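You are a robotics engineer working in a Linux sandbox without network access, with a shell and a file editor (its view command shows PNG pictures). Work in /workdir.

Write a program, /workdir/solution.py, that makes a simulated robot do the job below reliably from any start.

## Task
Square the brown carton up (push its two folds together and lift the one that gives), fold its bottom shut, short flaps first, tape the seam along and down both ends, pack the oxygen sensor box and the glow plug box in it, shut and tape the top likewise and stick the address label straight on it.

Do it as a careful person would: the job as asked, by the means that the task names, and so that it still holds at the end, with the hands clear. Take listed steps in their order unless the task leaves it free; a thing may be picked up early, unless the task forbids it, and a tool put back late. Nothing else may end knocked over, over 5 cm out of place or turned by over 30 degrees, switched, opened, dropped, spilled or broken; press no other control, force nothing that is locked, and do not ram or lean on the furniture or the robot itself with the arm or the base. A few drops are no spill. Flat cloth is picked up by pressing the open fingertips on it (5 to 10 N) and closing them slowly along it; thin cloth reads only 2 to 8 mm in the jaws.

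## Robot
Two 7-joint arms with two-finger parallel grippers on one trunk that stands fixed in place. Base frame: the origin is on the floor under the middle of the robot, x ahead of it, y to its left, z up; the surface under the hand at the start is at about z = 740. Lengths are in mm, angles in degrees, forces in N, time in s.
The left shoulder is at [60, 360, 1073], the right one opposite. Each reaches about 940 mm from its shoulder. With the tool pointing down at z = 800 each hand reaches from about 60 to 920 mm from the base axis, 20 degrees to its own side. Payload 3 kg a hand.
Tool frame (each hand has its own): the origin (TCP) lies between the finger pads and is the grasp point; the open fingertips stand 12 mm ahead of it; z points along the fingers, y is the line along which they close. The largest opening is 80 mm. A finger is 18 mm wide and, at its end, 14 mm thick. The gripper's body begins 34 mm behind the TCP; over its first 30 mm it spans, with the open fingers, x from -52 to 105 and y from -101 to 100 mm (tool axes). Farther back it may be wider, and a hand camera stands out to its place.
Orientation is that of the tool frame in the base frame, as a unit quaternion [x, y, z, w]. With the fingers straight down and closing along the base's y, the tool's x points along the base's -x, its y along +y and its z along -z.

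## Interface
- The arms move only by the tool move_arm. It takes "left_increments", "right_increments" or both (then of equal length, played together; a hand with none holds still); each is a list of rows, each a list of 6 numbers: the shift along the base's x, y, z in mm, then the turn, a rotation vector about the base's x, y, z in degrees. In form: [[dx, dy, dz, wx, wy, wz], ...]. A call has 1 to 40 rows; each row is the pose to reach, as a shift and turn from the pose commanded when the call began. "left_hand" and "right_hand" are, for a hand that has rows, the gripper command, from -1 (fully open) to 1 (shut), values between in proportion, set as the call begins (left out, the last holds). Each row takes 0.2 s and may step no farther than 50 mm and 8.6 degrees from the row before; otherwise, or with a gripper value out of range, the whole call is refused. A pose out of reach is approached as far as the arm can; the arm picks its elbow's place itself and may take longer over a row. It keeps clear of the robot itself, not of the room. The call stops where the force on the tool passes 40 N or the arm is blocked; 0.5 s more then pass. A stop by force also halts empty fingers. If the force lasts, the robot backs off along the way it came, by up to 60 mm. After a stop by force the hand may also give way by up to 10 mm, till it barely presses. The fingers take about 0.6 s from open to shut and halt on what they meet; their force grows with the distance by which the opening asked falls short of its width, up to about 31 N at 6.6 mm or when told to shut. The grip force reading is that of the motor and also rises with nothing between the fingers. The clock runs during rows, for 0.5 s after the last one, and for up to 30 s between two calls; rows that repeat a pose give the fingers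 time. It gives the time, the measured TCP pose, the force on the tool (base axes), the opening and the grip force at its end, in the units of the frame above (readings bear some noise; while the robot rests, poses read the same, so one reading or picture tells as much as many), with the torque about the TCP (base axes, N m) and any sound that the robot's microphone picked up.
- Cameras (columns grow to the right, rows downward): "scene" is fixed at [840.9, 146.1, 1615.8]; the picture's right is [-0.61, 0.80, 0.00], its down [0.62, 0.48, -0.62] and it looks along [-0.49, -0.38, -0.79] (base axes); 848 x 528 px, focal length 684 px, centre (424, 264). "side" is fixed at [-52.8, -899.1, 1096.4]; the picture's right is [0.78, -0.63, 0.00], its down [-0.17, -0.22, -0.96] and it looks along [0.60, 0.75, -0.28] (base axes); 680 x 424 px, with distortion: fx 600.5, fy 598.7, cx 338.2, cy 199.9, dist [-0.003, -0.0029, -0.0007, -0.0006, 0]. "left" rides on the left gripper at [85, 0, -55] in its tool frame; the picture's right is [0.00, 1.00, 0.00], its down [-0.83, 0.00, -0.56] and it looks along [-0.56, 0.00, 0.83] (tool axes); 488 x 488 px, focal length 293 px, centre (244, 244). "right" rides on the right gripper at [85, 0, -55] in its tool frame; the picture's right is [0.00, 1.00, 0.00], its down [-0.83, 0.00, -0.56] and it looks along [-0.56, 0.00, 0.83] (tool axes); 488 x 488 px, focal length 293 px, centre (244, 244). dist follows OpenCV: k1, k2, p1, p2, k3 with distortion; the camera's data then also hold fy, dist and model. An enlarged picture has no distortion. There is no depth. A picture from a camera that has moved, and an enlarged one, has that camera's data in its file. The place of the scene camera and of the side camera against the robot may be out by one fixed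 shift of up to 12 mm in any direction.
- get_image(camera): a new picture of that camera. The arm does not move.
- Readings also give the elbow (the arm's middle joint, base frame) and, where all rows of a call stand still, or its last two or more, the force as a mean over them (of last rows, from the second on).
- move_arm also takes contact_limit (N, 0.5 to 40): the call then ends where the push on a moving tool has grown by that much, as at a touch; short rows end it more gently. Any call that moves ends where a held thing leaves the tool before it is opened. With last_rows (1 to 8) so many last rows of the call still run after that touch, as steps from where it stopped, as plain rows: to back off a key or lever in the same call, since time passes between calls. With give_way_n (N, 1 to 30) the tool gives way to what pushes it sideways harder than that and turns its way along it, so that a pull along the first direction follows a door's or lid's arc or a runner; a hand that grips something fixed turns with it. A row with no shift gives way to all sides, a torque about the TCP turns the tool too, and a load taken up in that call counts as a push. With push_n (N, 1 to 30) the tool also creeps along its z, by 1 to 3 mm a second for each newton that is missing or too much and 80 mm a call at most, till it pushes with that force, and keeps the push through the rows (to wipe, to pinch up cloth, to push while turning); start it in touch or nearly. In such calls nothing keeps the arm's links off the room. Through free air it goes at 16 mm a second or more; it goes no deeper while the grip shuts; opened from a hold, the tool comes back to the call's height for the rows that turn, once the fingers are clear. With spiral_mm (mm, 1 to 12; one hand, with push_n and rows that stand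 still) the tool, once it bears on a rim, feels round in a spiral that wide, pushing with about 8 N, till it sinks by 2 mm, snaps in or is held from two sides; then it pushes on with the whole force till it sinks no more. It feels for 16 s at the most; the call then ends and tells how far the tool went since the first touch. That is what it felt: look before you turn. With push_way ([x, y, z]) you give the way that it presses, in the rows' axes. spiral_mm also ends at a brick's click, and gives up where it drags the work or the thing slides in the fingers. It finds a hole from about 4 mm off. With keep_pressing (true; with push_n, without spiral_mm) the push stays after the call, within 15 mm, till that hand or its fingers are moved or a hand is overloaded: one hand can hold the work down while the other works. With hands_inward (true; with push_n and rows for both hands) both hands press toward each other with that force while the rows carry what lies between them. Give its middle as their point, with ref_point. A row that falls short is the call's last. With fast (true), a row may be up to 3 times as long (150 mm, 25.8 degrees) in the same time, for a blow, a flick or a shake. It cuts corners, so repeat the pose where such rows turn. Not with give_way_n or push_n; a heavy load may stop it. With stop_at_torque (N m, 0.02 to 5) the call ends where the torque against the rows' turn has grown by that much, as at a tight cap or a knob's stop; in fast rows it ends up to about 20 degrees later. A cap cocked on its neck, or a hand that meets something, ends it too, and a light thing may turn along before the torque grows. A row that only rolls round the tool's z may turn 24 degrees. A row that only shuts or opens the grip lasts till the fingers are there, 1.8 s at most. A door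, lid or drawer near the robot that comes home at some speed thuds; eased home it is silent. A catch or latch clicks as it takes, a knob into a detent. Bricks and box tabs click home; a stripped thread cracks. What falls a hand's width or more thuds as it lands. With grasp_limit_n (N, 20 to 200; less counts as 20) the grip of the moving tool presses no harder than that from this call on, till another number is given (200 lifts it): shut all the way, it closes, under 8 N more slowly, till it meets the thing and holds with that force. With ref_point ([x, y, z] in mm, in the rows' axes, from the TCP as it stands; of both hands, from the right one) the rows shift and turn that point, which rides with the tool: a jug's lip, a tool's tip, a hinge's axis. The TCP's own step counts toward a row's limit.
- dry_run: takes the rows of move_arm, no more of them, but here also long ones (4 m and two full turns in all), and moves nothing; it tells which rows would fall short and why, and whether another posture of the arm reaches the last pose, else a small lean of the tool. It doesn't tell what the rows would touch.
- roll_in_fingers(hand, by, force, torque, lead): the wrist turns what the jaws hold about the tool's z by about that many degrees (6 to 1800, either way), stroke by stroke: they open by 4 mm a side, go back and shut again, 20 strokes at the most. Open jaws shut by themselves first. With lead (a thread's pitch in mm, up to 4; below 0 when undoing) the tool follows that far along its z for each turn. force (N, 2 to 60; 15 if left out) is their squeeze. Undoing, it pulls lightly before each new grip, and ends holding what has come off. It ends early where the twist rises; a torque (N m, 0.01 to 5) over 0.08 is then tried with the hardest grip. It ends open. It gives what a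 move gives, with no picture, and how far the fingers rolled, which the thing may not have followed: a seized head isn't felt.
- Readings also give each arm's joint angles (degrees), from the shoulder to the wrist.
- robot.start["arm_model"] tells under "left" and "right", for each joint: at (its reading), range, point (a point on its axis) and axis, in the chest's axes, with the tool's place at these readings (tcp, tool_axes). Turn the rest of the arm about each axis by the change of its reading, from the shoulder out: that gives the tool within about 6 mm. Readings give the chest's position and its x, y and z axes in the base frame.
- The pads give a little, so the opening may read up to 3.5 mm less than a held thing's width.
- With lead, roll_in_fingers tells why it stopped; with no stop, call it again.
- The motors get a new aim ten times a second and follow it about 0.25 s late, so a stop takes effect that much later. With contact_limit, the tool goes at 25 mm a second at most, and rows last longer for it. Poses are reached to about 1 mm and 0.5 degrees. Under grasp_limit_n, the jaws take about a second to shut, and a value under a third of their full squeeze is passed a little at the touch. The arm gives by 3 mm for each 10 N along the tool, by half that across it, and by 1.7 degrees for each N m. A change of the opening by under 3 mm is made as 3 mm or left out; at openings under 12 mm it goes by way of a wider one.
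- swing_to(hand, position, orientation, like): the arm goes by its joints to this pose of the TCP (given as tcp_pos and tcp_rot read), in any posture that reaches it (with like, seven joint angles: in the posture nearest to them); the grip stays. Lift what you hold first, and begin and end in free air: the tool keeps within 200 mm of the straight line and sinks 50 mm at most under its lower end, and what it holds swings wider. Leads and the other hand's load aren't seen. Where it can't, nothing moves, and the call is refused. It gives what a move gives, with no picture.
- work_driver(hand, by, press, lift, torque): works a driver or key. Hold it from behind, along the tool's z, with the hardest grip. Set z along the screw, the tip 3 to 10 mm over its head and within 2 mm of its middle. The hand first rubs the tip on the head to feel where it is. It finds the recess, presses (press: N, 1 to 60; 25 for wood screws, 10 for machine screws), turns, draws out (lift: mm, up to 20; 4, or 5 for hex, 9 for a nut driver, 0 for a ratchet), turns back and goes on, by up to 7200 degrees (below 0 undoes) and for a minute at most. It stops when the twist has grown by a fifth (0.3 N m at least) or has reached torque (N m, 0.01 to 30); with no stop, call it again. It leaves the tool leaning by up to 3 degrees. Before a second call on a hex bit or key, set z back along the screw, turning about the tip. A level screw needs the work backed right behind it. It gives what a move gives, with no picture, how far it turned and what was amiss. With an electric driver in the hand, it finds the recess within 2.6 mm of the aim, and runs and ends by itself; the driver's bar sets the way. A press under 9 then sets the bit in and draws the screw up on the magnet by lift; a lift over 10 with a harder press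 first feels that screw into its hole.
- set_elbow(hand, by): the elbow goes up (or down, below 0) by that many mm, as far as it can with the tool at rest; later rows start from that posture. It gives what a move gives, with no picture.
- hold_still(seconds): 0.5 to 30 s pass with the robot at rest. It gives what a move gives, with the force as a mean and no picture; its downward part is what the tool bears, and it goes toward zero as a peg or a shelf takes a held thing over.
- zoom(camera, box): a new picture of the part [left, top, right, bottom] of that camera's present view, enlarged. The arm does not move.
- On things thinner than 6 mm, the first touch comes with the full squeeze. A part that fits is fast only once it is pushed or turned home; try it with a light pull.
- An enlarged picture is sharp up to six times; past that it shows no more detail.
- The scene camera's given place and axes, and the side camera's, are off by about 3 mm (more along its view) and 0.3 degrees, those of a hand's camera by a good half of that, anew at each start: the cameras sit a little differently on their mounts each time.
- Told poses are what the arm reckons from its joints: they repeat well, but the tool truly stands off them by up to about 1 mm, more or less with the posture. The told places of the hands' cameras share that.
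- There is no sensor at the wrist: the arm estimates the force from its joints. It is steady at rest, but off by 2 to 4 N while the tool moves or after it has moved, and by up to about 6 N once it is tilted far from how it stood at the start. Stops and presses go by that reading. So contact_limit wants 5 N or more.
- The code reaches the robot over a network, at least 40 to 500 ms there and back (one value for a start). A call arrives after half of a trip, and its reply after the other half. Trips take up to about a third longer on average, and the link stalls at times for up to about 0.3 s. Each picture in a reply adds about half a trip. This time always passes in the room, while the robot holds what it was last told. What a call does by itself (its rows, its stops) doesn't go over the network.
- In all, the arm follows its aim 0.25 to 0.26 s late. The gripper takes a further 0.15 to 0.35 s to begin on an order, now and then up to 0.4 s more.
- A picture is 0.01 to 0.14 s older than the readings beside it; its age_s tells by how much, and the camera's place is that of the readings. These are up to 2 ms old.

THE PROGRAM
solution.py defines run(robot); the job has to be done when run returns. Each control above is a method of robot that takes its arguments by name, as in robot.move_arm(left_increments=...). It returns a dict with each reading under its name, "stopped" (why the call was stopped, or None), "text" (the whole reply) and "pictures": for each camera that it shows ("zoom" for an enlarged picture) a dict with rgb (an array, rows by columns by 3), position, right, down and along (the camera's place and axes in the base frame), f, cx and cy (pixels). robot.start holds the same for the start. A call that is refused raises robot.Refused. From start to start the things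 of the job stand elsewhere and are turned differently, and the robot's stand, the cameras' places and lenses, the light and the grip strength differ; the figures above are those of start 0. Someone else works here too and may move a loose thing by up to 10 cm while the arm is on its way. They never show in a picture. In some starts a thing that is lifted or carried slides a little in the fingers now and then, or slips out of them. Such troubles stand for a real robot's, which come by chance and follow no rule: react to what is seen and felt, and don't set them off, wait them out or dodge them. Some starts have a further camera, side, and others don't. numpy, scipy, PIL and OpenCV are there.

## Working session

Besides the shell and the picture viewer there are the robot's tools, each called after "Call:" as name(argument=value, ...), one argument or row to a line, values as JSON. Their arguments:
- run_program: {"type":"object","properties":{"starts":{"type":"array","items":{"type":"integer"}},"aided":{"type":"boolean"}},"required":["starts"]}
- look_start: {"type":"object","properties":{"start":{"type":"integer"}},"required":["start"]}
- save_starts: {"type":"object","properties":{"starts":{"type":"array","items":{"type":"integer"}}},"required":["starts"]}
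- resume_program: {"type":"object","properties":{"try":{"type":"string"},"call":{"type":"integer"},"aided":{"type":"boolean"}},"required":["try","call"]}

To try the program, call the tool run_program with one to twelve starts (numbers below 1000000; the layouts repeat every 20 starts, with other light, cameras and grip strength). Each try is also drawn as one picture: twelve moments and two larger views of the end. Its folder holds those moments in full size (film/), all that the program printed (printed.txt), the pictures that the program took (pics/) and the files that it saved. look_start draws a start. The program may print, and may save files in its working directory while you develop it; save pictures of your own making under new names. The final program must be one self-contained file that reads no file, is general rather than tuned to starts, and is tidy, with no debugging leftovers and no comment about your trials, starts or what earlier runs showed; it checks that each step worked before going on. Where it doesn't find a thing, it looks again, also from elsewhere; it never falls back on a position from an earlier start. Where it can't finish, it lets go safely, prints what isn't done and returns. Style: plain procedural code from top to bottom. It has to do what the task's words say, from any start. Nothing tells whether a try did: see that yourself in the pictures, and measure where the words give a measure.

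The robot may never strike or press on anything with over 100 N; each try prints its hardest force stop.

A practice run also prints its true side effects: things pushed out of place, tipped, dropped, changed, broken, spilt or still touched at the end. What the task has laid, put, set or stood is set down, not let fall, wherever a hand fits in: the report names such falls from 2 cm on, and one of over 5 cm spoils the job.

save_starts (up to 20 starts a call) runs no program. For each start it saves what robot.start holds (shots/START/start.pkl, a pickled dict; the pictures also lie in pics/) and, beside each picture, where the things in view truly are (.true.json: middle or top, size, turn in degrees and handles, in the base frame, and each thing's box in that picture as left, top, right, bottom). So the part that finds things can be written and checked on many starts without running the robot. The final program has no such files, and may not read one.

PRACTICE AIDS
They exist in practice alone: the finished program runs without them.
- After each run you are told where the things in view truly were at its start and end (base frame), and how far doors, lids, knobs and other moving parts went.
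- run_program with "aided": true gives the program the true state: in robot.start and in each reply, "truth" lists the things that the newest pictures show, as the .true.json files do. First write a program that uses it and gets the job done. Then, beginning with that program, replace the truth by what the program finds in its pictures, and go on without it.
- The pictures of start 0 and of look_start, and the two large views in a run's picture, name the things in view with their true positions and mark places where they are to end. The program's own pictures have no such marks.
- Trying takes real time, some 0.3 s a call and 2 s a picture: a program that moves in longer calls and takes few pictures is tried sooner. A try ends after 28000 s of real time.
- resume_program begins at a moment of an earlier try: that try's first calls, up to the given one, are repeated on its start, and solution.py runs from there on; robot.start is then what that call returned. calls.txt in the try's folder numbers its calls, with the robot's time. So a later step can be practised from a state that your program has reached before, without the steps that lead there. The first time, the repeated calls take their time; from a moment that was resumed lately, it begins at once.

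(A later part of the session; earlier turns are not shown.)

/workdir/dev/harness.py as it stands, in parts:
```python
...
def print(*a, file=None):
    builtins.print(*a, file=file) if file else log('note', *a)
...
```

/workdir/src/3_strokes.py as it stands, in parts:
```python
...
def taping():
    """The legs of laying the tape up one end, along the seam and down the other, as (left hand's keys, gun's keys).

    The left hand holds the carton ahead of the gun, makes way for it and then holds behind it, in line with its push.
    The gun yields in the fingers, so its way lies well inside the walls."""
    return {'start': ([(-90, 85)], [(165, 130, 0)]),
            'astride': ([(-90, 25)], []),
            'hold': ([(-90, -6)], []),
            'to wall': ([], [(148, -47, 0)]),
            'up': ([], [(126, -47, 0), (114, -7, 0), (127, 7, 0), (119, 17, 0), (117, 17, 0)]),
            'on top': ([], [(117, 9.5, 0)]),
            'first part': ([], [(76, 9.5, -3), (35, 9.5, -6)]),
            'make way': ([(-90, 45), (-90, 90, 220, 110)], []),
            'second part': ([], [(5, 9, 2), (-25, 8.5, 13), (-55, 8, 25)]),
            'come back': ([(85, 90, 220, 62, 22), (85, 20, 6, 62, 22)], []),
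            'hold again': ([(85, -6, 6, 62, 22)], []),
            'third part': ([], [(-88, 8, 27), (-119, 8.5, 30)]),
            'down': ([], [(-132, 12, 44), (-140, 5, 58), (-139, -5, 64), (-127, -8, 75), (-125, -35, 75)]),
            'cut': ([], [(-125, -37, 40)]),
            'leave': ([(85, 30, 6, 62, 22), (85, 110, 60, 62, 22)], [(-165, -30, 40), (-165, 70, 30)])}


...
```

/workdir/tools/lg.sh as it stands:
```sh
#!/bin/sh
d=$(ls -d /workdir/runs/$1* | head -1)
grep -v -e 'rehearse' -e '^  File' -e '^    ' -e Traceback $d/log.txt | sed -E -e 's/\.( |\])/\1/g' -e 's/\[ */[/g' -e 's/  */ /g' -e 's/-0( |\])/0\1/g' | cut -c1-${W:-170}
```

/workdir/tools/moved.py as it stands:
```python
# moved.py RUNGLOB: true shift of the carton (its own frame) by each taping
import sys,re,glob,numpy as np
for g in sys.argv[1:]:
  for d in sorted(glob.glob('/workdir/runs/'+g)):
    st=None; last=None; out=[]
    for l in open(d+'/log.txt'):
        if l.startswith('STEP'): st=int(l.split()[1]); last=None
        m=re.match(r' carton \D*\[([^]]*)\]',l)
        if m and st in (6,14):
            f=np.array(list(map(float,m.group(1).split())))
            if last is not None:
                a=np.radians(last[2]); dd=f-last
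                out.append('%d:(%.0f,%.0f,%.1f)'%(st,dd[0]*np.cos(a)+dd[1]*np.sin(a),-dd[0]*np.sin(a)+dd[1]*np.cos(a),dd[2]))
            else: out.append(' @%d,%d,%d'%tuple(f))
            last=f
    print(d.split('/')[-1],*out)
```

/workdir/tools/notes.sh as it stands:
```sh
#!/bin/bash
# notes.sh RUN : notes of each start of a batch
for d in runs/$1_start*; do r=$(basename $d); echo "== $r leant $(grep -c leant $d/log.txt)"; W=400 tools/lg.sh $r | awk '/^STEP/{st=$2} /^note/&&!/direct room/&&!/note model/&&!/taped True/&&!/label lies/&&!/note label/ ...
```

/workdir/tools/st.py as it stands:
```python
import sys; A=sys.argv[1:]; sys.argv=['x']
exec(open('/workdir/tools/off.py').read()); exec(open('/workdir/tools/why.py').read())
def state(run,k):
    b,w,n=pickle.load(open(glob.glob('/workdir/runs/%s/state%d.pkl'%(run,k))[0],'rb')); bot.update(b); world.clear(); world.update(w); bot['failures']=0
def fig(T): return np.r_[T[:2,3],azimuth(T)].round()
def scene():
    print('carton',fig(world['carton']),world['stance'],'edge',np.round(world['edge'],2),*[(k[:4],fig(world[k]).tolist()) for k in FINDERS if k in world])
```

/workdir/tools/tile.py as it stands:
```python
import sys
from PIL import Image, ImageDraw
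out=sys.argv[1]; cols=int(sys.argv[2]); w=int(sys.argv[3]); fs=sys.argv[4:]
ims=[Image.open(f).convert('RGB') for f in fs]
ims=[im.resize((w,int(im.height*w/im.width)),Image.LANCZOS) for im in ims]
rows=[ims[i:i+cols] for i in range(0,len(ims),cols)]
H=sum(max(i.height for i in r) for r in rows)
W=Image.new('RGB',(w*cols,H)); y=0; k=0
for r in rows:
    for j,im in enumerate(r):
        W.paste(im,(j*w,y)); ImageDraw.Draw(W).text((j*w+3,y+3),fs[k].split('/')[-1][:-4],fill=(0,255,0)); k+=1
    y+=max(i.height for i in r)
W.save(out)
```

Call:
run_program(
  starts=[40,47,51,52,53,55,56,57,59,45],
  aided=true,
)

```text
start 40: the program ran to its end; ended at 1406 s after 532 calls; force stops 0; side effects: none; picture: runs/116_start40/film.png
truly, at the start (base frame, mm): brown carton middle [370.0, -215.0, 742.0], turned -90.0 degrees; oxygen sensor box middle [353.0, -21.0, 760.0], turned 133.0 degrees; brown carton inside top [325.0, -215.0, 828.0], turned -90.0 degrees; glow plug box middle [326.0, 179.0, 757.0], turned -155.0 degrees; address label middle [485.0, 40.0, 815.0], turned -90.0 degrees; label feeder middle [511.0, 40.0, 777.0], turned -90.0 degrees; brown carton back top flap middle [464.0, -385.0, 752.0], turned to 0.0 degrees (shut 90.0, open 0.0); brown carton right top flap middle [460.0, -420.0, 745.0], turned to -0.0 degrees (shut 90.0, open 0.0); brown carton back wall middle [370.0, -385.0, 752.0], turned to 178.0 degrees (shut 90.0, open 0.0); brown carton right wall middle [370.0, -420.0, 745.0], turned to 2.0 degrees (shut 90.0, open 0.0); leaflet middle [769.0, -300.0, 873.0], turned -90.0 degrees; brown carton front top flap middle [464.0, -215.0, 742.0], turned to 0.0 degrees (shut 90.0, open 0.0); brown carton left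 top flap middle [460.0, -180.0, 749.0], turned to 0.0 degrees (shut 90.0, open 0.0); brown carton left wall middle [370.0, -180.0, 749.0], turned to 2.0 degrees (shut 90.0, open 0.0); brown carton back bottom flap middle [276.0, -385.0, 752.0], turned to 0.0 degrees (shut 90.0, open 0.0); red tape gun middle [384.0, -636.0, 769.0], turned 10.0 degrees
truly, at the end (base frame, mm): brown carton middle [435.0, -215.0, 792.0], turned 41.0 degrees; oxygen sensor box middle [496.0, -286.0, 764.0], turned -50.0 degrees; brown carton inside top [492.0, -281.0, 748.0], turned 41.0 degrees; glow plug box middle [493.0, -283.0, 801.0], turned 131.0 degrees; address label middle [520.0, -307.0, 845.0], turned -49.0 degrees; brown carton back top flap middle [521.0, -314.0, 843.0], turned to 90.6 degrees (shut 90.0, open 0.0); brown carton left top flap middle [432.0, -332.0, 834.0], turned to 97.2 degrees (shut 90.0, open 0.0); brown carton left wall middle [400.0, -360.0, 792.0], turned to 89.6 degrees (shut 90.0, open 0.0)
truly, parts that move: brown carton back top flap turns from 90 (shut) to 0 (open) degrees: 0 at the start, -12.2 to 90.6 on the way, 90.6 at the end; brown carton right top flap turns from 90 (shut) to 0 (open) degrees: -0 at the start, -0.2 to 171.8 on the way, 96.5 at the end; brown carton back wall turns from 90 (shut) to 0 (open) degrees: 178 at the start, 45 to 178 on the way, 90.4 at the end; brown carton right wall turns from 90 (shut) to 0 (open) degrees: 2 at the start, 2 to 135 on the way, 89.6 at the end; brown carton front top flap turns from 90 (shut) to 0 (open) degrees: 0 at the start, -11.9 to 90.7 on the way, 90.6 at the end; brown carton left top flap turns from 90 (shut) to 0 (open) degrees: 0 at the start, 0 to 172 on the way, 97.2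 at the end; brown carton left wall turns from 90 (shut) to 0 (open) degrees: 2 at the start, 2 to 135 on the way, 89.6 at the end; brown carton back bottom flap turns from 90 (shut) to 0 (open) degrees: 0 at the start, -12.4 to 90.7 on the way, 90.2 at the end
DONE to 18 call 532 MB 379 cpu 462

start 47: the program ran to its end; ended at 1396 s after 512 calls; force stops 0; side effects: none; picture: runs/116_start47/film.png
truly, at the start (base frame, mm): brown carton middle [370.0, -265.0, 742.0], turned -90.0 degrees; oxygen sensor box middle [257.0, 59.0, 760.0], turned 92.0 degrees; brown carton inside top [326.0, -265.0, 828.0], turned -90.0 degrees; glow plug box middle [378.0, 84.0, 757.0], turned 116.0 degrees; address label middle [485.0, -10.0, 815.0], turned -90.0 degrees; brown carton back top flap middle [464.0, -435.0, 752.0], turned to 0.0 degrees (shut 90.0, open 0.0); brown carton back wall middle [370.0, -435.0, 752.0], turned to 178.0 degrees (shut 90.0, open 0.0); brown carton right wall middle [370.0, -470.0, 745.0], turned to 2.0 degrees (shut 90.0, open 0.0); label feeder middle [511.0, -10.0, 777.0], turned -90.0 degrees; brown carton front top flap middle [464.0, -265.0, 742.0], turned to 0.0 degrees (shut 90.0, open 0.0); leaflet middle [769.0, -350.0, 873.0], turned -90.0 degrees; brown carton left top flap middle [460.0, -230.0, 749.0], turned to 0.0 degrees (shut 90.0, open 0.0); brown carton back bottom flap middle [276.0, -435.0, 752.0], turned to 0.0 degrees (shut 90.0, open 0.0); brown carton right bottom flap middle [280.0, -470.0, 745.0], turned to -0.0 degrees (shut 90.0, open 0.0); brown carton left wall middle [370.0, -230.0, 749.0], turned to 2.0 degrees (shut 90.0, open 0.0); red tape gun middle [384.0, -686.0, 769.0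], turned 10.0 degrees
truly, at the end (base frame, mm): brown carton middle [456.0, -208.0, 792.0], turned 30.0 degrees; oxygen sensor box middle [506.0, -286.0, 764.0], turned 120.0 degrees; brown carton inside top [500.0, -283.0, 748.0], turned 30.0 degrees; glow plug box middle [499.0, -273.0, 801.0], turned -60.0 degrees; address label middle [531.0, -313.0, 845.0], turned -59.0 degrees; brown carton back top flap middle [526.0, -318.0, 843.0], turned to 90.4 degrees (shut 90.0, open 0.0); brown carton left top flap middle [433.0, -321.0, 834.0], turned to 97.1 degrees (shut 90.0, open 0.0); brown carton back wall middle [547.0, -356.0, 792.0], turned to 91.6 degrees (shut 90.0, open 0.0)
truly, parts that move: brown carton back top flap turns from 90 (shut) to 0 (open) degrees: 0 at the start, -12.5 to 90.5 on the way, 90.4 at the end; brown carton back wall turns from 90 (shut) to 0 (open) degrees: 178 at the start, 45 to 178 on the way, 91.6 at the end; brown carton right wall turns from 90 (shut) to 0 (open) degrees: 2 at the start, 2 to 135 on the way, 88.4 at the end; brown carton front top flap turns from 90 (shut) to 0 (open) degrees: 0 at the start, -13.1 to 90.5 on the way, 90.5 at the end; brown carton left top flap turns from 90 (shut) to 0 (open) degrees: 0 at the start, 0 to 172 on the way, 97.1 at the end; brown carton back bottom flap turns from 90 (shut) to 0 (open) degrees: 0 at the start, -12.1 to 90.5 on the way, 90 at the end; brown carton right bottom flap turns from 90 (shut) to 0 (open) degrees: -0 at the start, -0 to 172 on the way, 92.9 at the end; brown carton left wall turns from 90 (shut) to 0 (open) degrees: 2 at the start, 2 to 135 on the way, 88.4 at the end
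DONE to 18 call 512 MB 379 cpu 434

start 51: the program ran to its end; ended at 1524 s after 530 calls; force stops 0; side effects: none; picture: runs/116_start51/film.png
truly, at the start (base frame, mm): brown carton middle [528.0, -79.0, 742.0], turned -74.0 degrees; oxygen sensor box middle [412.0, 158.0, 760.0], turned -156.0 degrees; brown carton inside top [485.0, -91.0, 828.0], turned -74.0 degrees; glow plug box middle [393.0, 301.0, 757.0], turned -35.0 degrees; address label middle [589.0, 176.0, 815.0], turned -69.0 degrees; label feeder middle [613.0, 185.0, 777.0], turned -69.0 degrees; brown carton back wall middle [573.0, -242.0, 752.0], turned to 178.0 degrees (shut 90.0, open 0.0); brown carton left wall middle [518.0, -45.0, 749.0], turned to 2.0 degrees (shut 90.0, open 0.0); brown carton back bottom flap middle [483.0, -267.0, 752.0], turned to 0.0 degrees (shut 90.0, open 0.0); brown carton front bottom flap middle [437.0, -104.0, 742.0], turned to 0.0 degrees (shut 90.0, open 0.0); brown carton left bottom flap middle [431.0, -69.0, 749.0], turned to 0.0 degrees (shut 90.0, open 0.0); brown carton right wall middle [583.0, -276.0, 745.0], turned to 2.0 degrees (shut 90.0, open 0.0); brown carton back top flap middle [664.0, -217.0, 752.0], turned to 0.0 degrees (shut 90.0, open 0.0); brown carton front top flap middle [618.0, -53.0, 742.0], turned to 0.0 degrees (shut 90.0, open 0.0); brown carton right bottom flap middle [496.0, -300.0, 745.0], turned to -0.0 degrees (shut 90.0, open 0.0); brown carton left top flap middle [605.0, -21.0, 749.0], turned to 0.0 degrees (shut 90.0, open 0.0)
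truly, at the end (base frame, mm): brown carton middle [526.0, -86.0, 792.0], turned 37.0 degrees; oxygen sensor box middle [586.0, -160.0, 763.0], turned 127.0 degrees; brown carton inside top [579.0, -155.0, 748.0], turned 37.0 degrees; glow plug box middle [587.0, -159.0, 801.0], turned -54.0 degrees; address label middle [608.0, -185.0, 846.0], turned -52.0 degrees
truly, parts that move: brown carton back wall turns from 90 (shut) to 0 (open) degrees: 178 at the start, 45 to 178 on the way, 92 at the end; brown carton left wall turns from 90 (shut) to 0 (open) degrees: 2 at the start, 2 to 135 on the way, 88 at the end; brown carton back bottom flap turns from 90 (shut) to 0 (open) degrees: 0 at the start, -12 to 90.5 on the way, 90 at the end; brown carton front bottom flap turns from 90 (shut) to 0 (open) degrees: 0 at the start, -12.5 to 90.5 on the way, 90 at the end; brown carton left bottom flap turns from 90 (shut) to 0 (open) degrees: 0 at the start, 0 to 172 on the way, 93.4 at the end; brown carton right wall turns from 90 (shut) to 0 (open) degrees: 2 at the start, 2 to 135 on the way, 88 at the end; brown carton back top flap turns from 90 (shut) to 0 (open) degrees: 0 at the start, -12.1 to 90.5 on the way, 90.4 at the end; brown carton front top flap turns from 90 (shut) to 0 (open) degrees: 0 at the start, -12 to 90.5 on the way, 90.4 at the end
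DONE to 18 call 529 MB 379 cpu 524

start 52: the program ran to its end; ended at 1540 s after 543 calls; force stops 0; side effects: none; picture: runs/116_start52/film.png
truly, at the start (base frame, mm): oxygen sensor box middle [313.0, -8.0, 760.0], turned -40.0 degrees; brown carton inside top [332.0, -262.0, 828.0], turned -83.0 degrees; glow plug box middle [445.0, 140.0, 757.0], turned -141.0 degrees; address label middle [548.0, -33.0, 815.0], turned -73.0 degrees; label feeder middle [573.0, -26.0, 777.0], turned -73.0 degrees; brown carton back top flap middle [489.0, -414.0, 752.0], turned to 0.0 degrees (shut 90.0, open 0.0); brown carton right top flap middle [490.0, -449.0, 745.0], turned to -0.0 degrees (shut 90.0, open 0.0); brown carton back wall middle [396.0, -425.0, 752.0], turned to 178.0 degrees (shut 90.0, open 0.0); brown carton right wall middle [400.0, -460.0, 745.0], turned to 2.0 degrees (shut 90.0, open 0.0); brown carton front top flap middle [469.0, -245.0, 742.0], turned to 0.0 degrees (shut 90.0, open 0.0); leaflet middle [776.0, -371.0, 873.0], turned -90.0 degrees; brown carton left top flap middle [461.0, -211.0, 749.0], turned to 0.0 degrees (shut 90.0, open 0.0); brown carton back bottom flap middle [303.0, -436.0, 752.0], turned to 0.0 degrees (shut 90.0, open 0.0); brown carton right bottom flap middle [311.0, -470.0, 745.0], turned to -0.0 degrees (shut 90.0, open 0.0); brown carton left wall middle [372.0, -221.0, 749.0], turned to 2.0 degrees (shut 90.0, open 0.0); red tape gun middle [470.0, -649.0, 769.0], turned 4.0 degrees
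truly, at the end (base frame, mm): brown carton middle [445.0, -213.0, 792.0], turned 39.0 degrees; oxygen sensor box middle [507.0, -286.0, 764.0], turned -51.0 degrees; brown carton inside top [499.0, -280.0, 748.0], turned 39.0 degrees; glow plug box middle [496.0, -273.0, 801.0], turned 129.0 degrees; address label middle [530.0, -308.0, 845.0], turned -51.0 degrees; brown carton back top flap middle [529.0, -313.0, 843.0], turned to 90.6 degrees (shut 90.0, open 0.0); brown carton left top flap middle [439.0, -329.0, 833.0], turned to 98.0 degrees (shut 90.0, open 0.0); brown carton left wall middle [406.0, -357.0, 792.0], turned to 89.2 degrees (shut 90.0, open 0.0)
truly, parts that move: brown carton back top flap turns from 90 (shut) to 0 (open) degrees: 0 at the start, -12.3 to 90.7 on the way, 90.6 at the end; brown carton right top flap turns from 90 (shut) to 0 (open) degrees: -0 at the start, -0.2 to 172 on the way, 97.8 at the end; brown carton back wall turns from 90 (shut) to 0 (open) degrees: 178 at the start, 45 to 178 on the way, 90.8 at the end; brown carton right wall turns from 90 (shut) to 0 (open) degrees: 2 at the start, 2 to 135 on the way, 89.2 at the end; brown carton front top flap turns from 90 (shut) to 0 (open) degrees: 0 at the start, -11.9 to 90.6 on the way, 90.6 at the end; brown carton left top flap turns from 90 (shut) to 0 (open) degrees: 0 at the start, 0 to 172 on the way, 98 at the end; brown carton back bottom flap turns from 90 (shut) to 0 (open) degrees: 0 at the start, -11.7 to 90.7 on the way, 90.1 at the end; brown carton right bottom flap turns from 90 (shut) to 0 (open) degrees: -0 at the start, -0 to 172 on the way, 93.8 at the end
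DONE to 18 call 541 MB 379 cpu 440

start 53: the program ran to its end; ended at 1504 s after 575 calls; force stops 0; side effects: none; picture: runs/116_start53/film.png
truly, at the start (base frame, mm): brown carton middle [377.0, -180.0, 742.0], turned -91.0 degrees; oxygen sensor box middle [311.0, 43.0, 760.0], turned -88.0 degrees; brown carton inside top [332.0, -179.0, 828.0], turned -91.0 degrees; glow plug box middle [403.0, 194.0, 757.0], turned 64.0 degrees; address label middle [516.0, 165.0, 815.0], turned -99.0 degrees; label feeder middle [541.0, 161.0, 777.0], turned -99.0 degrees; brown carton back top flap middle [468.0, -351.0, 752.0], turned to 0.0 degrees (shut 90.0, open 0.0); brown carton right top flap middle [464.0, -386.0, 745.0], turned to -0.0 degrees (shut 90.0, open 0.0); leaflet middle [829.0, -150.0, 873.0], turned -88.0 degrees; brown carton front top flap middle [471.0, -181.0, 742.0], turned to 0.0 degrees (shut 90.0, open 0.0); brown carton back wall middle [374.0, -350.0, 752.0], turned to 178.0 degrees (shut 90.0, open 0.0); brown carton right wall middle [374.0, -385.0, 745.0], turned to 2.0 degrees (shut 90.0, open 0.0); brown carton left top flap middle [467.0, -146.0, 749.0], turned to 0.0 degrees (shut 90.0, open 0.0); red tape gun middle [474.0, -628.0, 769.0], turned 18.0 degrees; brown carton left wall middle [377.0, -145.0, 749.0], turned to 2.0 degrees (shut 90.0, open 0.0); brown carton back bottom flap middle [280.0, -349.0, 752.0], turned to 0.0 degrees (shut 90.0, open 0.0)
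truly, at the end (base frame, mm): brown carton middle [497.0, -65.0, 792.0], turned 37.0 degrees; oxygen sensor box middle [556.0, -140.0, 764.0], turned -53.0 degrees; brown carton inside top [550.0, -134.0, 748.0], turned 37.0 degrees; glow plug box middle [551.0, -140.0, 801.0], turned 128.0 degrees; address label middle [581.0, -159.0, 845.0], turned -53.0 degrees; red tape gun middle [474.0, -626.0, 769.0], turned 19.0 degrees
truly, parts that move: brown carton back top flap turns from 90 (shut) to 0 (open) degrees: 0 at the start, -12 to 90.5 on the way, 90.5 at the end; brown carton right top flap turns from 90 (shut) to 0 (open) degrees: -0 at the start, -0.3 to 172 on the way, 96.7 at the end; brown carton front top flap turns from 90 (shut) to 0 (open) degrees: 0 at the start, -12.3 to 90.5 on the way, 90.5 at the end; brown carton back wall turns from 90 (shut) to 0 (open) degrees: 178 at the start, 45 to 178 on the way, 91.2 at the end; brown carton right wall turns from 90 (shut) to 0 (open) degrees: 2 at the start, 2 to 135 on the way, 88.8 at the end; brown carton left top flap turns from 90 (shut) to 0 (open) degrees: 0 at the start, 0 to 170.8 on the way, 95.7 at the end; brown carton left wall turns from 90 (shut) to 0 (open) degrees: 2 at the start, 2 to 135 on the way, 88.8 at the end; brown carton back bottom flap turns from 90 (shut) to 0 (open) degrees: 0 at the start, -12.1 to 90.6 on the way, 90.1 at the end
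DONE to 18 call 575 MB 379 cpu 545

start 55: the program ran to its end; ended at 1442 s after 546 calls; force stops 0; side effects: none; picture: runs/116_start55/film.png
truly, at the start (base frame, mm): brown carton middle [454.0, -128.0, 742.0], turned -111.0 degrees; oxygen sensor box middle [447.0, 225.0, 760.0], turned -96.0 degrees; brown carton inside top [412.0, -112.0, 828.0], turned -111.0 degrees; glow plug box middle [320.0, 209.0, 757.0], turned 68.0 degrees; address label middle [584.0, 118.0, 815.0], turned -62.0 degrees; leaflet middle [779.0, -188.0, 873.0], turned -93.0 degrees; label feeder middle [607.0, 130.0, 777.0], turned -62.0 degrees; brown carton front top flap middle [541.0, -163.0, 742.0], turned to 0.0 degrees (shut 90.0, open 0.0); brown carton left top flap middle [550.0, -128.0, 749.0], turned to 0.0 degrees (shut 90.0, open 0.0); brown carton back top flap middle [479.0, -321.0, 752.0], turned to 0.0 degrees (shut 90.0, open 0.0); brown carton right top flap middle [462.0, -352.0, 745.0], turned to -0.0 degrees (shut 90.0, open 0.0); brown carton left wall middle [467.0, -95.0, 749.0], turned to 2.0 degrees (shut 90.0, open 0.0); brown carton back wall middle [392.0, -286.0, 752.0], turned to 178.0 degrees (shut 90.0, open 0.0); brown carton right wall middle [379.0, -319.0, 745.0], turned to 2.0 degrees (shut 90.0, open 0.0); red tape gun middle [546.0, -537.0, 769.0], turned 18.0 degrees; brown carton left bottom flap middle [383.0, -63.0, 749.0], turned to 0.0 degrees (shut 90.0, open 0.0)
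truly, at the end (base frame, mm): brown carton middle [452.0, -42.0, 792.0], turned 42.0 degrees; oxygen sensor box middle [517.0, -111.0, 764.0], turned 133.0 degrees; brown carton inside top [510.0, -107.0, 748.0], turned 42.0 degrees; glow plug box middle [505.0, -103.0, 801.0], turned 133.0 degrees; address label middle [542.0, -132.0, 846.0], turned -47.0 degrees; red tape gun middle [547.0, -536.0, 769.0], turned 19.0 degrees
truly, parts that move: brown carton front top flap turns from 90 (shut) to 0 (open) degrees: 0 at the start, -12.1 to 90.7 on the way, 90.7 at the end; brown carton left top flap turns from 90 (shut) to 0 (open) degrees: 0 at the start, 0 to 172 on the way, 97.3 at the end; brown carton back top flap turns from 90 (shut) to 0 (open) degrees: 0 at the start, -12.4 to 90.7 on the way, 90.6 at the end; brown carton right top flap turns from 90 (shut) to 0 (open) degrees: -0 at the start, -0.2 to 170.4 on the way, 96.6 at the end; brown carton left wall turns from 90 (shut) to 0 (open) degrees: 2 at the start, 2 to 135 on the way, 89.9 at the end; brown carton back wall turns from 90 (shut) to 0 (open) degrees: 178 at the start, 45 to 178 on the way, 90.1 at the end; brown carton right wall turns from 90 (shut) to 0 (open) degrees: 2 at the start, 2 to 135 on the way, 89.9 at the end; brown carton left bottom flap turns from 90 (shut) to 0 (open) degrees: 0 at the start, 0 to 172 on the way, 93 at the end
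DONE to 18 call 539 MB 379 cpu 516

start 56: the program ran to its end; ended at 1380 s after 538 calls; force stops 0; side effects: none; picture: runs/116_start56/film.png
truly, at the start (base frame, mm): brown carton middle [421.0, -102.0, 742.0], turned -85.0 degrees; oxygen sensor box middle [357.0, 129.0, 760.0], turned -177.0 degrees; brown carton inside top [377.0, -106.0, 828.0], turned -85.0 degrees; glow plug box middle [296.0, 239.0, 757.0], turned 77.0 degrees; address label middle [485.0, 140.0, 815.0], turned -90.0 degrees; brown carton back top flap middle [531.0, -262.0, 752.0], turned to 0.0 degrees (shut 90.0, open 0.0); brown carton back wall middle [437.0, -271.0, 752.0], turned to 178.0 degrees (shut 90.0, open 0.0); brown carton right top flap middle [530.0, -298.0, 745.0], turned to -0.0 degrees (shut 90.0, open 0.0); brown carton right wall middle [441.0, -306.0, 745.0], turned to 2.0 degrees (shut 90.0, open 0.0); label feeder middle [511.0, 140.0, 777.0], turned -90.0 degrees; brown carton back bottom flap middle [344.0, -280.0, 752.0], turned to 0.0 degrees (shut 90.0, open 0.0); brown carton front top flap middle [515.0, -93.0, 742.0], turned to 0.0 degrees (shut 90.0, open 0.0); brown carton right bottom flap middle [351.0, -315.0, 745.0], turned to -0.0 degrees (shut 90.0, open 0.0); brown carton left top flap middle [507.0, -59.0, 749.0], turned to 0.0 degrees (shut 90.0, open 0.0); brown carton left wall middle [418.0, -67.0, 749.0], turned to 2.0 degrees (shut 90.0, open 0.0); leaflet middle [769.0, -200.0, 873.0], turned -90.0 degrees
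truly, at the end (base frame, mm): brown carton middle [387.0, -160.0, 792.0], turned 55.0 degrees; oxygen sensor box middle [472.0, -213.0, 764.0], turned 146.0 degrees; brown carton inside top [458.0, -209.0, 748.0], turned 55.0 degrees; glow plug box middle [454.0, -201.0, 801.0], turned 146.0 degrees; address label middle [494.0, -226.0, 845.0], turned -35.0 degrees; red tape gun middle [386.0, -534.0, 769.0], turned 11.0 degrees; brown carton left top flap middle [414.0, -273.0, 834.0], turned to 96.9 degrees (shut 90.0, open 0.0)
truly, parts that move: brown carton back top flap turns from 90 (shut) to 0 (open) degrees: 0 at the start, -12.3 to 90.6 on the way, 90.5 at the end; brown carton back wall turns from 90 (shut) to 0 (open) degrees: 178 at the start, 45 to 178 on the way, 90.8 at the end; brown carton right top flap turns from 90 (shut) to 0 (open) degrees: -0 at the start, -0.4 to 172 on the way, 96.3 at the end; brown carton right wall turns from 90 (shut) to 0 (open) degrees: 2 at the start, 2 to 135 on the way, 89.2 at the end; brown carton back bottom flap turns from 90 (shut) to 0 (open) degrees: 0 at the start, -11.9 to 90.6 on the way, 90.1 at the end; brown carton front top flap turns from 90 (shut) to 0 (open) degrees: 0 at the start, -11.8 to 90.6 on the way, 90.6 at the end; brown carton right bottom flap turns from 90 (shut) to 0 (open) degrees: -0 at the start, -0 to 172 on the way, 92.4 at the end; brown carton left top flap turns from 90 (shut) to 0 (open) degrees: 0 at the start, 0 to 171.8 on the way, 96.9 at the end
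DONE to 18 call 538 MB 379 cpu 486

start 57: the program ran to its end; ended at 1361 s after 513 calls; force stops 0; side effects: none; picture: runs/116_start57/film.png
truly, at the start (base frame, mm): brown carton middle [523.0, -149.0, 742.0], turned -64.0 degrees; oxygen sensor box middle [486.0, 51.0, 760.0], turned 7.0 degrees; brown carton inside top [483.0, -169.0, 828.0], turned -64.0 degrees; glow plug box middle [563.0, 216.0, 757.0], turned -93.0 degrees; address label middle [696.0, 103.0, 815.0], turned -75.0 degrees; label feeder middle [721.0, 110.0, 777.0], turned -75.0 degrees; brown carton front bottom flap middle [439.0, -190.0, 742.0], turned to 0.0 degrees (shut 90.0, open 0.0); brown carton left bottom flap middle [427.0, -157.0, 749.0], turned to 0.0 degrees (shut 90.0, open 0.0); brown carton back bottom flap middle [514.0, -343.0, 752.0], turned to 0.0 degrees (shut 90.0, open 0.0); brown carton left top flap middle [588.0, -77.0, 749.0], turned to 0.0 degrees (shut 90.0, open 0.0); brown carton left wall middle [508.0, -117.0, 749.0], turned to 2.0 degrees (shut 90.0, open 0.0); brown carton back wall middle [598.0, -301.0, 752.0], turned to 178.0 degrees (shut 90.0, open 0.0); brown carton right bottom flap middle [533.0, -372.0, 745.0], turned to -0.0 degrees (shut 90.0, open 0.0); brown carton front top flap middle [607.0, -107.0, 742.0], turned to 0.0 degrees (shut 90.0, open 0.0); brown carton right wall middle [614.0, -333.0, 745.0], turned to 2.0 degrees (shut 90.0, open 0.0); brown carton back top flap middle [683.0, -260.0, 752.0], turned to 0.0 degrees (shut 90.0, open 0.0)
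truly, at the end (base frame, mm): brown carton middle [520.0, -98.0, 792.0], turned 33.0 degrees; oxygen sensor box middle [573.0, -178.0, 764.0], turned -57.0 degrees; brown carton inside top [567.0, -171.0, 748.0], turned 33.0 degrees; glow plug box middle [564.0, -165.0, 801.0], turned -57.0 degrees; address label middle [600.0, -196.0, 845.0], turned -57.0 degrees
truly, parts that move: brown carton front bottom flap turns from 90 (shut) to 0 (open) degrees: 0 at the start, -12 to 90.6 on the way, 90.1 at the end; brown carton left bottom flap turns from 90 (shut) to 0 (open) degrees: 0 at the start, 0 to 171.6 on the way, 91.8 at the end; brown carton back bottom flap turns from 90 (shut) to 0 (open) degrees: 0 at the start, -11.9 to 90.6 on the way, 90.1 at the end; brown carton left top flap turns from 90 (shut) to 0 (open) degrees: 0 at the start, 0 to 172 on the way, 96.9 at the end; brown carton left wall turns from 90 (shut) to 0 (open) degrees: 2 at the start, 2 to 135 on the way, 89 at the end; brown carton back wall turns from 90 (shut) to 0 (open) degrees: 178 at the start, 45 to 178 on the way, 91 at the end; brown carton right bottom flap turns from 90 (shut) to 0 (open) degrees: -0 at the start, -0 to 172 on the way, 92 at the end; brown carton front top flap turns from 90 (shut) to 0 (open) degrees: 0 at the start, -12.3 to 90.6 on the way, 90.5 at the end
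DONE to 18 call 511 MB 379 cpu 452

start 59: the program ran to its end; ended at 1456 s after 529 calls; force stops 0; side effects: none; picture: runs/116_start59/film.png
truly, at the start (base frame, mm): brown carton middle [486.0, -234.0, 742.0], turned -107.0 degrees; oxygen sensor box middle [317.0, -47.0, 760.0], turned 95.0 degrees; brown carton inside top [443.0, -221.0, 828.0], turned -107.0 degrees; glow plug box middle [367.0, 128.0, 757.0], turned -38.0 degrees; address label middle [523.0, 0.0, 815.0], turned -66.0 degrees; label feeder middle [547.0, 11.0, 777.0], turned -66.0 degrees; brown carton back top flap middle [527.0, -424.0, 752.0], turned to 0.0 degrees (shut 90.0, open 0.0); brown carton right top flap middle [513.0, -456.0, 745.0], turned to -0.0 degrees (shut 90.0, open 0.0); brown carton back wall middle [437.0, -396.0, 752.0], turned to 178.0 degrees (shut 90.0, open 0.0); brown carton right wall middle [426.0, -430.0, 745.0], turned to 2.0 degrees (shut 90.0, open 0.0); brown carton front top flap middle [576.0, -261.0, 742.0], turned to 0.0 degrees (shut 90.0, open 0.0); brown carton back bottom flap middle [347.0, -369.0, 752.0], turned to 0.0 degrees (shut 90.0, open 0.0); leaflet middle [797.0, -480.0, 873.0], turned -86.0 degrees; brown carton right bottom flap middle [340.0, -404.0, 745.0], turned to -0.0 degrees (shut 90.0, open 0.0); brown carton left top flap middle [582.0, -226.0, 749.0], turned to 0.0 degrees (shut 90.0, open 0.0); brown carton left wall middle [496.0, -200.0, 749.0], turned to 2.0 degrees (shut 90.0, open 0.0)
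truly, at the end (base frame, mm): brown carton middle [521.0, -131.0, 792.0], turned 31.0 degrees; oxygen sensor box middle [564.0, -213.0, 764.0], turned 120.0 degrees; brown carton inside top [565.0, -205.0, 748.0], turned 31.0 degrees; glow plug box middle [563.0, -213.0, 801.0], turned -60.0 degrees; address label middle [583.0, -237.0, 845.0], turned -60.0 degrees
truly, parts that move: brown carton back top flap turns from 90 (shut) to 0 (open) degrees: 0 at the start, -12.2 to 90.5 on the way, 90.5 at the end; brown carton right top flap turns from 90 (shut) to 0 (open) degrees: -0 at the start, -0 to 172 on the way, 97.2 at the end; brown carton back wall turns from 90 (shut) to 0 (open) degrees: 178 at the start, 45 to 178 on the way, 88.5 at the end; brown carton right wall turns from 90 (shut) to 0 (open) degrees: 2 at the start, 2 to 135 on the way, 91.5 at the end; brown carton front top flap turns from 90 (shut) to 0 (open) degrees: 0 at the start, -12.1 to 90.5 on the way, 90.5 at the end; brown carton back bottom flap turns from 90 (shut) to 0 (open) degrees: 0 at the start, -14.8 to 90.5 on the way, 90 at the end; brown carton right bottom flap turns from 90 (shut) to 0 (open) degrees: -0 at the start, -0 to 172 on the way, 93.1 at the end; brown carton left top flap turns from 90 (shut) to 0 (open) degrees: 0 at the start, 0 to 172 on the way, 97.8 at the end
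DONE to 18 call 529 MB 379 cpu 456

start 45: the program ran to its end; ended at 1397 s after 516 calls; force stops 0; side effects: none; picture: runs/116_start45/film.png
truly, at the start (base frame, mm): brown carton middle [447.0, -182.0, 742.0], turned -97.0 degrees; oxygen sensor box middle [285.0, 34.0, 760.0], turned 179.0 degrees; brown carton inside top [402.0, -176.0, 828.0], turned -97.0 degrees; glow plug box middle [319.0, 108.0, 757.0], turned -166.0 degrees; address label middle [485.0, 40.0, 815.0], turned -90.0 degrees; label feeder middle [511.0, 40.0, 777.0], turned -90.0 degrees; brown carton back top flap middle [519.0, -362.0, 752.0], turned to 0.0 degrees (shut 90.0, open 0.0); brown carton right top flap middle [510.0, -396.0, 745.0], turned to -0.0 degrees (shut 90.0, open 0.0); leaflet middle [769.0, -300.0, 873.0], turned -90.0 degrees; brown carton back wall middle [425.0, -350.0, 752.0], turned to 178.0 degrees (shut 90.0, open 0.0); brown carton right wall middle [421.0, -385.0, 745.0], turned to 2.0 degrees (shut 90.0, open 0.0); brown carton front top flap middle [540.0, -193.0, 742.0], turned to 0.0 degrees (shut 90.0, open 0.0); brown carton left top flap middle [540.0, -158.0, 749.0], turned to 0.0 degrees (shut 90.0, open 0.0); brown carton back bottom flap middle [332.0, -338.0, 752.0], turned to 0.0 degrees (shut 90.0, open 0.0); brown carton right bottom flap middle [332.0, -374.0, 745.0], turned to -0.0 degrees (shut 90.0, open 0.0); brown carton left wall middle [451.0, -147.0, 749.0], turned to 2.0 degrees (shut 90.0, open 0.0)
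truly, at the end (base frame, mm): brown carton middle [458.0, -207.0, 792.0], turned 30.0 degrees; oxygen sensor box middle [500.0, -277.0, 764.0], turned -59.0 degrees; brown carton inside top [502.0, -282.0, 748.0], turned 30.0 degrees; glow plug box middle [498.0, -276.0, 801.0], turned -59.0 degrees; address label middle [533.0, -312.0, 845.0], turned -59.0 degrees; brown carton back top flap middle [526.0, -319.0, 843.0], turned to 90.5 degrees (shut 90.0, open 0.0); brown carton left top flap middle [435.0, -321.0, 834.0], turned to 97.0 degrees (shut 90.0, open 0.0); brown carton back wall middle [548.0, -356.0, 792.0], turned to 90.9 degrees (shut 90.0, open 0.0)
truly, parts that move: brown carton back top flap turns from 90 (shut) to 0 (open) degrees: 0 at the start, -11.9 to 90.6 on the way, 90.5 at the end; brown carton right top flap turns from 90 (shut) to 0 (open) degrees: -0 at the start, -0.2 to 172 on the way, 96.4 at the end; brown carton back wall turns from 90 (shut) to 0 (open) degrees: 178 at the start, 45 to 178 on the way, 90.9 at the end; brown carton right wall turns from 90 (shut) to 0 (open) degrees: 2 at the start, 2 to 135 on the way, 89.1 at the end; brown carton front top flap turns from 90 (shut) to 0 (open) degrees: 0 at the start, -12.1 to 90.6 on the way, 90.5 at the end; brown carton left top flap turns from 90 (shut) to 0 (open) degrees: 0 at the start, 0 to 172 on the way, 97 at the end; brown carton back bottom flap turns from 90 (shut) to 0 (open) degrees: 0 at the start, -11.9 to 90.6 on the way, 90.1 at the end; brown carton right bottom flap turns from 90 (shut) to 0 (open) degrees: -0 at the start, -0 to 172 on the way, 92.8 at the end
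DONE to 18 call 515 MB 379 cpu 461
```

```bash
cd /workdir; tools/notes.sh 116; python3 tools/moved.py '116_*'; ls runs/116_start40/pics | wc -l; python3 tools/tails.py out/t.png '116_*'
```

```text
== 116_start40 leant 0
== 116_start45 leant 0
== 116_start47 leant 0
== 116_start51 leant 0
== 116_start52 leant 0
      1 11: note MOVED #337 glow plug box [445.0, 140.0, 757.0] -141.0 -> [423.0, 87.0, 758.0] -141.0 0
      1 11: note MOVED #338 glow plug box [423.0, 87.0, 758.0] -141.0 -> [421.0, 81.0, 757.0] -141.0 0
== 116_start53 leant 0
      1 10: note trouble: stopped in row 7 (left hand): the held thing left the tool; the commanded pose is now the measured one
== 116_start55 leant 0
== 116_start56 leant 0
== 116_start57 leant 0
== 116_start59 leant 0
116_start40  @428,-216,40 6:(5,-2,1.8)  @488,-279,30 14:(1,-2,0.0)
116_start45  @408,-204,45 6:(2,-1,1.6)  @501,-282,30 14:(2,-1,-0.2)
116_start47  @438,-243,35 6:(5,-1,2.2)  @500,-281,31 14:(3,-1,-0.6)
116_start51  @426,-177,44 6:(3,-1,2.3)  @571,-146,25 14:(7,-1,-0.3)
116_start52  @431,-221,40 6:(2,1,0.7)  @491,-281,30 14:(1,-0,-0.1)
116_start53  @423,-174,43 6:(5,-5,1.5)  @545,-126,27 14:(6,0,-0.2)
116_start55  @430,-180,44 6:(0,0,0.3)  @512,-103,36 14:(1,-1,0.0)
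116_start56  @405,-176,46 6:(3,-2,0.9)  @416,-190,50 14:(-0,-0,-0.4)
116_start57  @569,-170,18 6:(5,-3,1.5)  @570,-167,23 14:(4,-1,0.0)
116_start59  @424,-211,40 6:(-1,0,0.5)  @556,-200,23 14:(2,-2,0.7)
232
```

View /workdir/out/t.png

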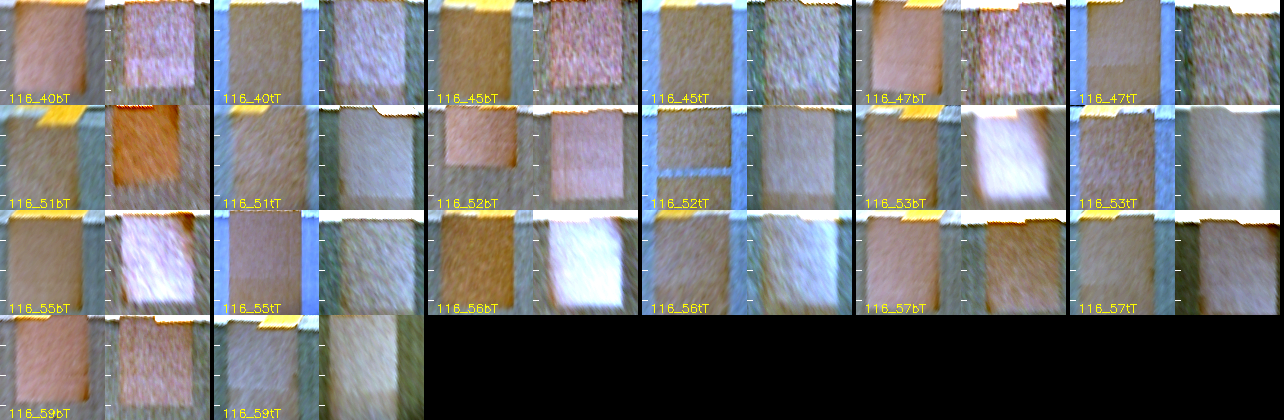

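```bash
cd /workdir && for s in 52 40 45 59; do echo $s; W=400 tools/lg.sh 116_start$s | grep -A12 "note model" | grep -m1 "rip" | sed -E 's/\(\[[^]]*\], /(/' | cut -c1-170; done;  W=400 tools/lg.sh 116_start53 | awk '/^STEP 10/{p=1} /^STEP 11/{p=0} p' | grep -v "fit\|rehearse" | sed -E 's/ R\[[^]]*\] F\[[^]]*\] o[.0-9]*//; s/move_ //' | cut -c1-140 | grep -B8 -A6 "trouble"; for d in runs/116_*; do grep "note label\|label lies" $d/log.txt | cut -c1-50 | tr '\n' ' '; grep -oE '\], -?[0-9]+, [0-9]+\)' $d/log.txt | awk -F, '{if(m==""||$2<m)m=$2+0}END{printf "own %d ", m}'; grep -oE 'gap-?[0-9]+' $d/log.txt | sed 's/gap//' | sort -n | head -1; done
```

```text
52
 #183 move_ L[364 -279 941] F[-1 1 8] o13 R[547 -126 1128] F[-1 -2 -5] o22.0 ['heard: rip'] (366, 20) 
40
 #183 move_ L[360 -276 941] F[-1 0 9] o13 R[544 -121 1127] F[1 0 -4] o22.0 ['heard: rip, rip'] (365, 37) 
45
 #184 move_ L[346 -268 941] F[-1 -3 8] o14 R[517 -99 1127] F[-4 -1 -3] o22.0 ['heard: rip, rip'] (352, 35) 
59
 #183 move_ L[356 -270 941] F[-1 1 9] o13 R[542 -117 1127] F[-1 0 -6] o22.1 ['heard: rip, rip'] (361, 24) 
 #309 L[310 19 1002] F[1 0 0] o80 
 #310 L[310 20 1002] F[0 0 0] o80 
 #311 L[310 20 1002] F[1 0 0] o80 
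 #313 L[310 25 842] F[0 0 1] o80 
 #315 L[311 25 772] F[1 0 2] o62 
 #316 L[311 25 772] F[1 0 2] o49 
 #317 L[311 25 772] F[1 0 2] o49 
 #318 L[311 25 894] F[0 1 1] o45 ['stopped in row 7 (left hand): the held thing left the tool; the commanded pose is now the measured one'] 
note trouble: stopped in row 7 (left hand): the held thing left the tool; the commanded pose is now the measured one
 #320 L[311 25 894] F[0 1 0] o80 
 #321 L[311 25 894] F[0 1 0] o80 
 #322 L[310 26 1070] F[0 0 1] o80 
 #323 swing L[401 20 1220] F[0 0 0] o80 
 #324 swing L[400 20 1220] F[0 1 0] o80 
 #325 L[399 20 1220] F[0 1 0] o80 
note label [  5.4 -39.7  -0.5] [520.0, -307.0, 845 note the label lies 1 degrees off straight own 40 19
note label [ 10.1 -41.3  -0.4] [533.0, -312.0, 845 note the label lies 0 degrees off straight own 35 21
note label [  8.3 -43.2  -0.5] [531.0, -313.0, 845 note the label lies 0 degrees off straight own 31 17
note label [  1.9 -41.3   0.4] [608.0, -185.0, 846 note the label lies 0 degrees off straight own 36 14
note label [  6.7 -39.9  -0.7] [530.0, -308.0, 845 note the label lies 1 degrees off straight own 44 17
note label [  6.9 -39.5  -1. ] [581.0, -159.0, 845 note the label lies 1 degrees off straight own 26 15
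note label [  6.1 -41.8  -0.3] [542.0, -132.0, 846 note the label lies 0 degrees off straight own 38 20
note label [  6.6 -38.9   0.2] [494.0, -226.0, 845 note the label lies 0 degrees off straight own 34 20
note label [  9.4 -40.5   0.1] [600.0, -196.0, 845 note the label lies 0 degrees off straight own 39 16
note label [  0.6 -37.   -0.2] [583.0, -237.0, 845 note the label lies 0 degrees off straight own 29 13
```

```bash
cd /workdir && sed -i "s/'up': (\[\], \[(126, -47, 0)/'up': ([], [(122, -47, 0)/" src/3_strokes.py && grep -n "'up'" src/3_strokes.py; ls pics | head; ls out | grep -i "leaf\|zoom" | head; ls runs/002*/ runs/003*/ 2>/dev/null | head -20
```

```text
206:            'up': ([], [(122, -47, 0), (114, -7, 0), (127, 7, 0), (119, 17, 0), (117, 17, 0)]),
runs/002_start0/:
calls.txt
carton_side.png
feeder_side.png
film.png
gun_scene.png
gun_side.png
gun_top.png
gun_top_zoom.png
leaflet.png
printed.txt
solution.py

runs/003_start1/:
calls.txt
film.png
l1.png
l2.png
l3.png
l4.png
```

View /workdir/runs/116_start52/film.png

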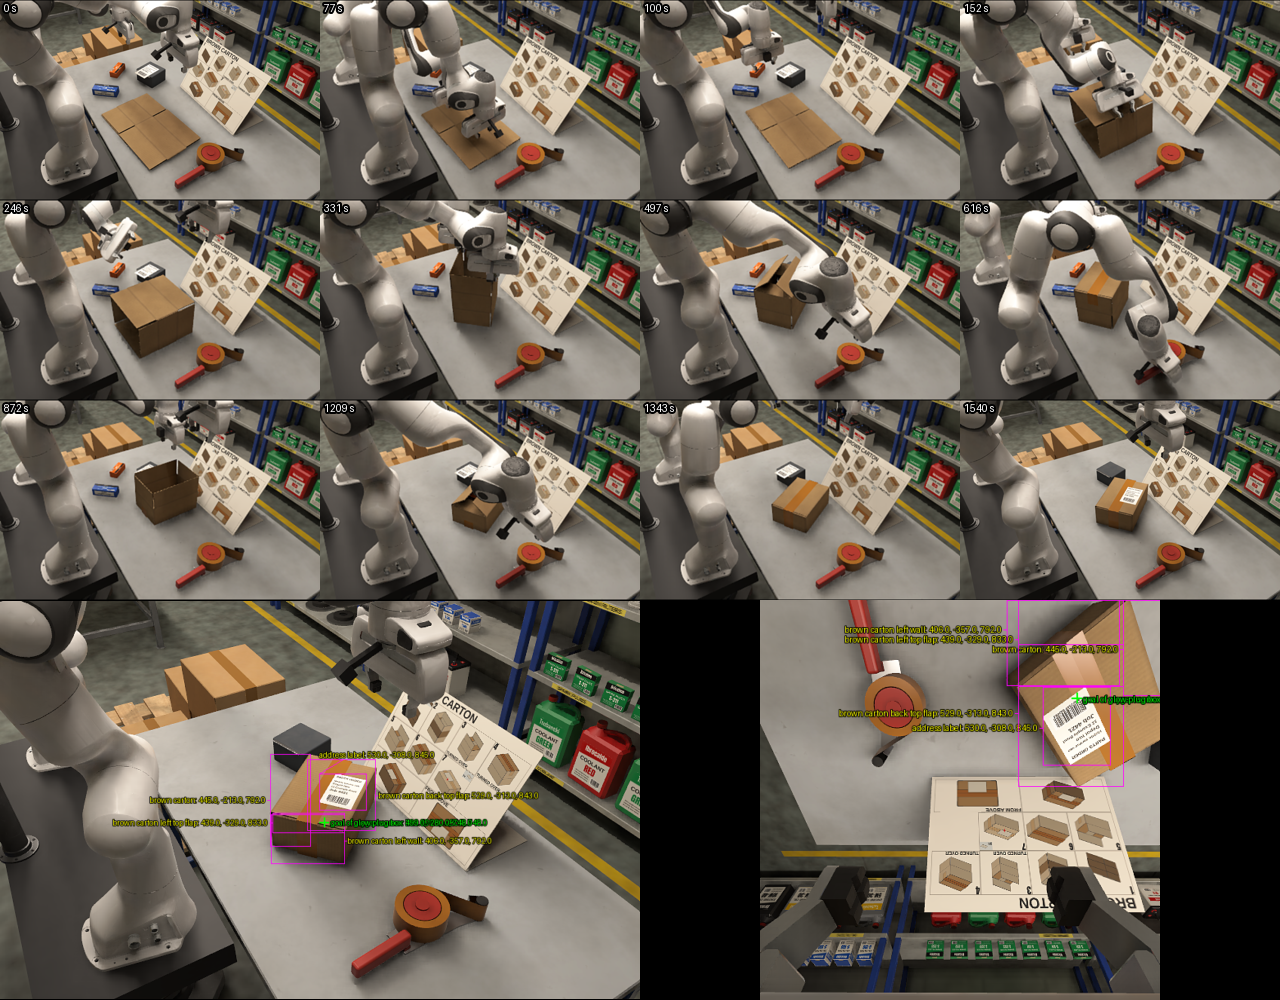

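```bash
cd /workdir && python3 tools/tile.py out/t.png 2 700 runs/003_start1/l[1-4].png; python3 -c "
from PIL import Image
print(Image.open('/workdir/runs/002_start0/leaflet.png').size)"
```

```text
(680, 423)
```

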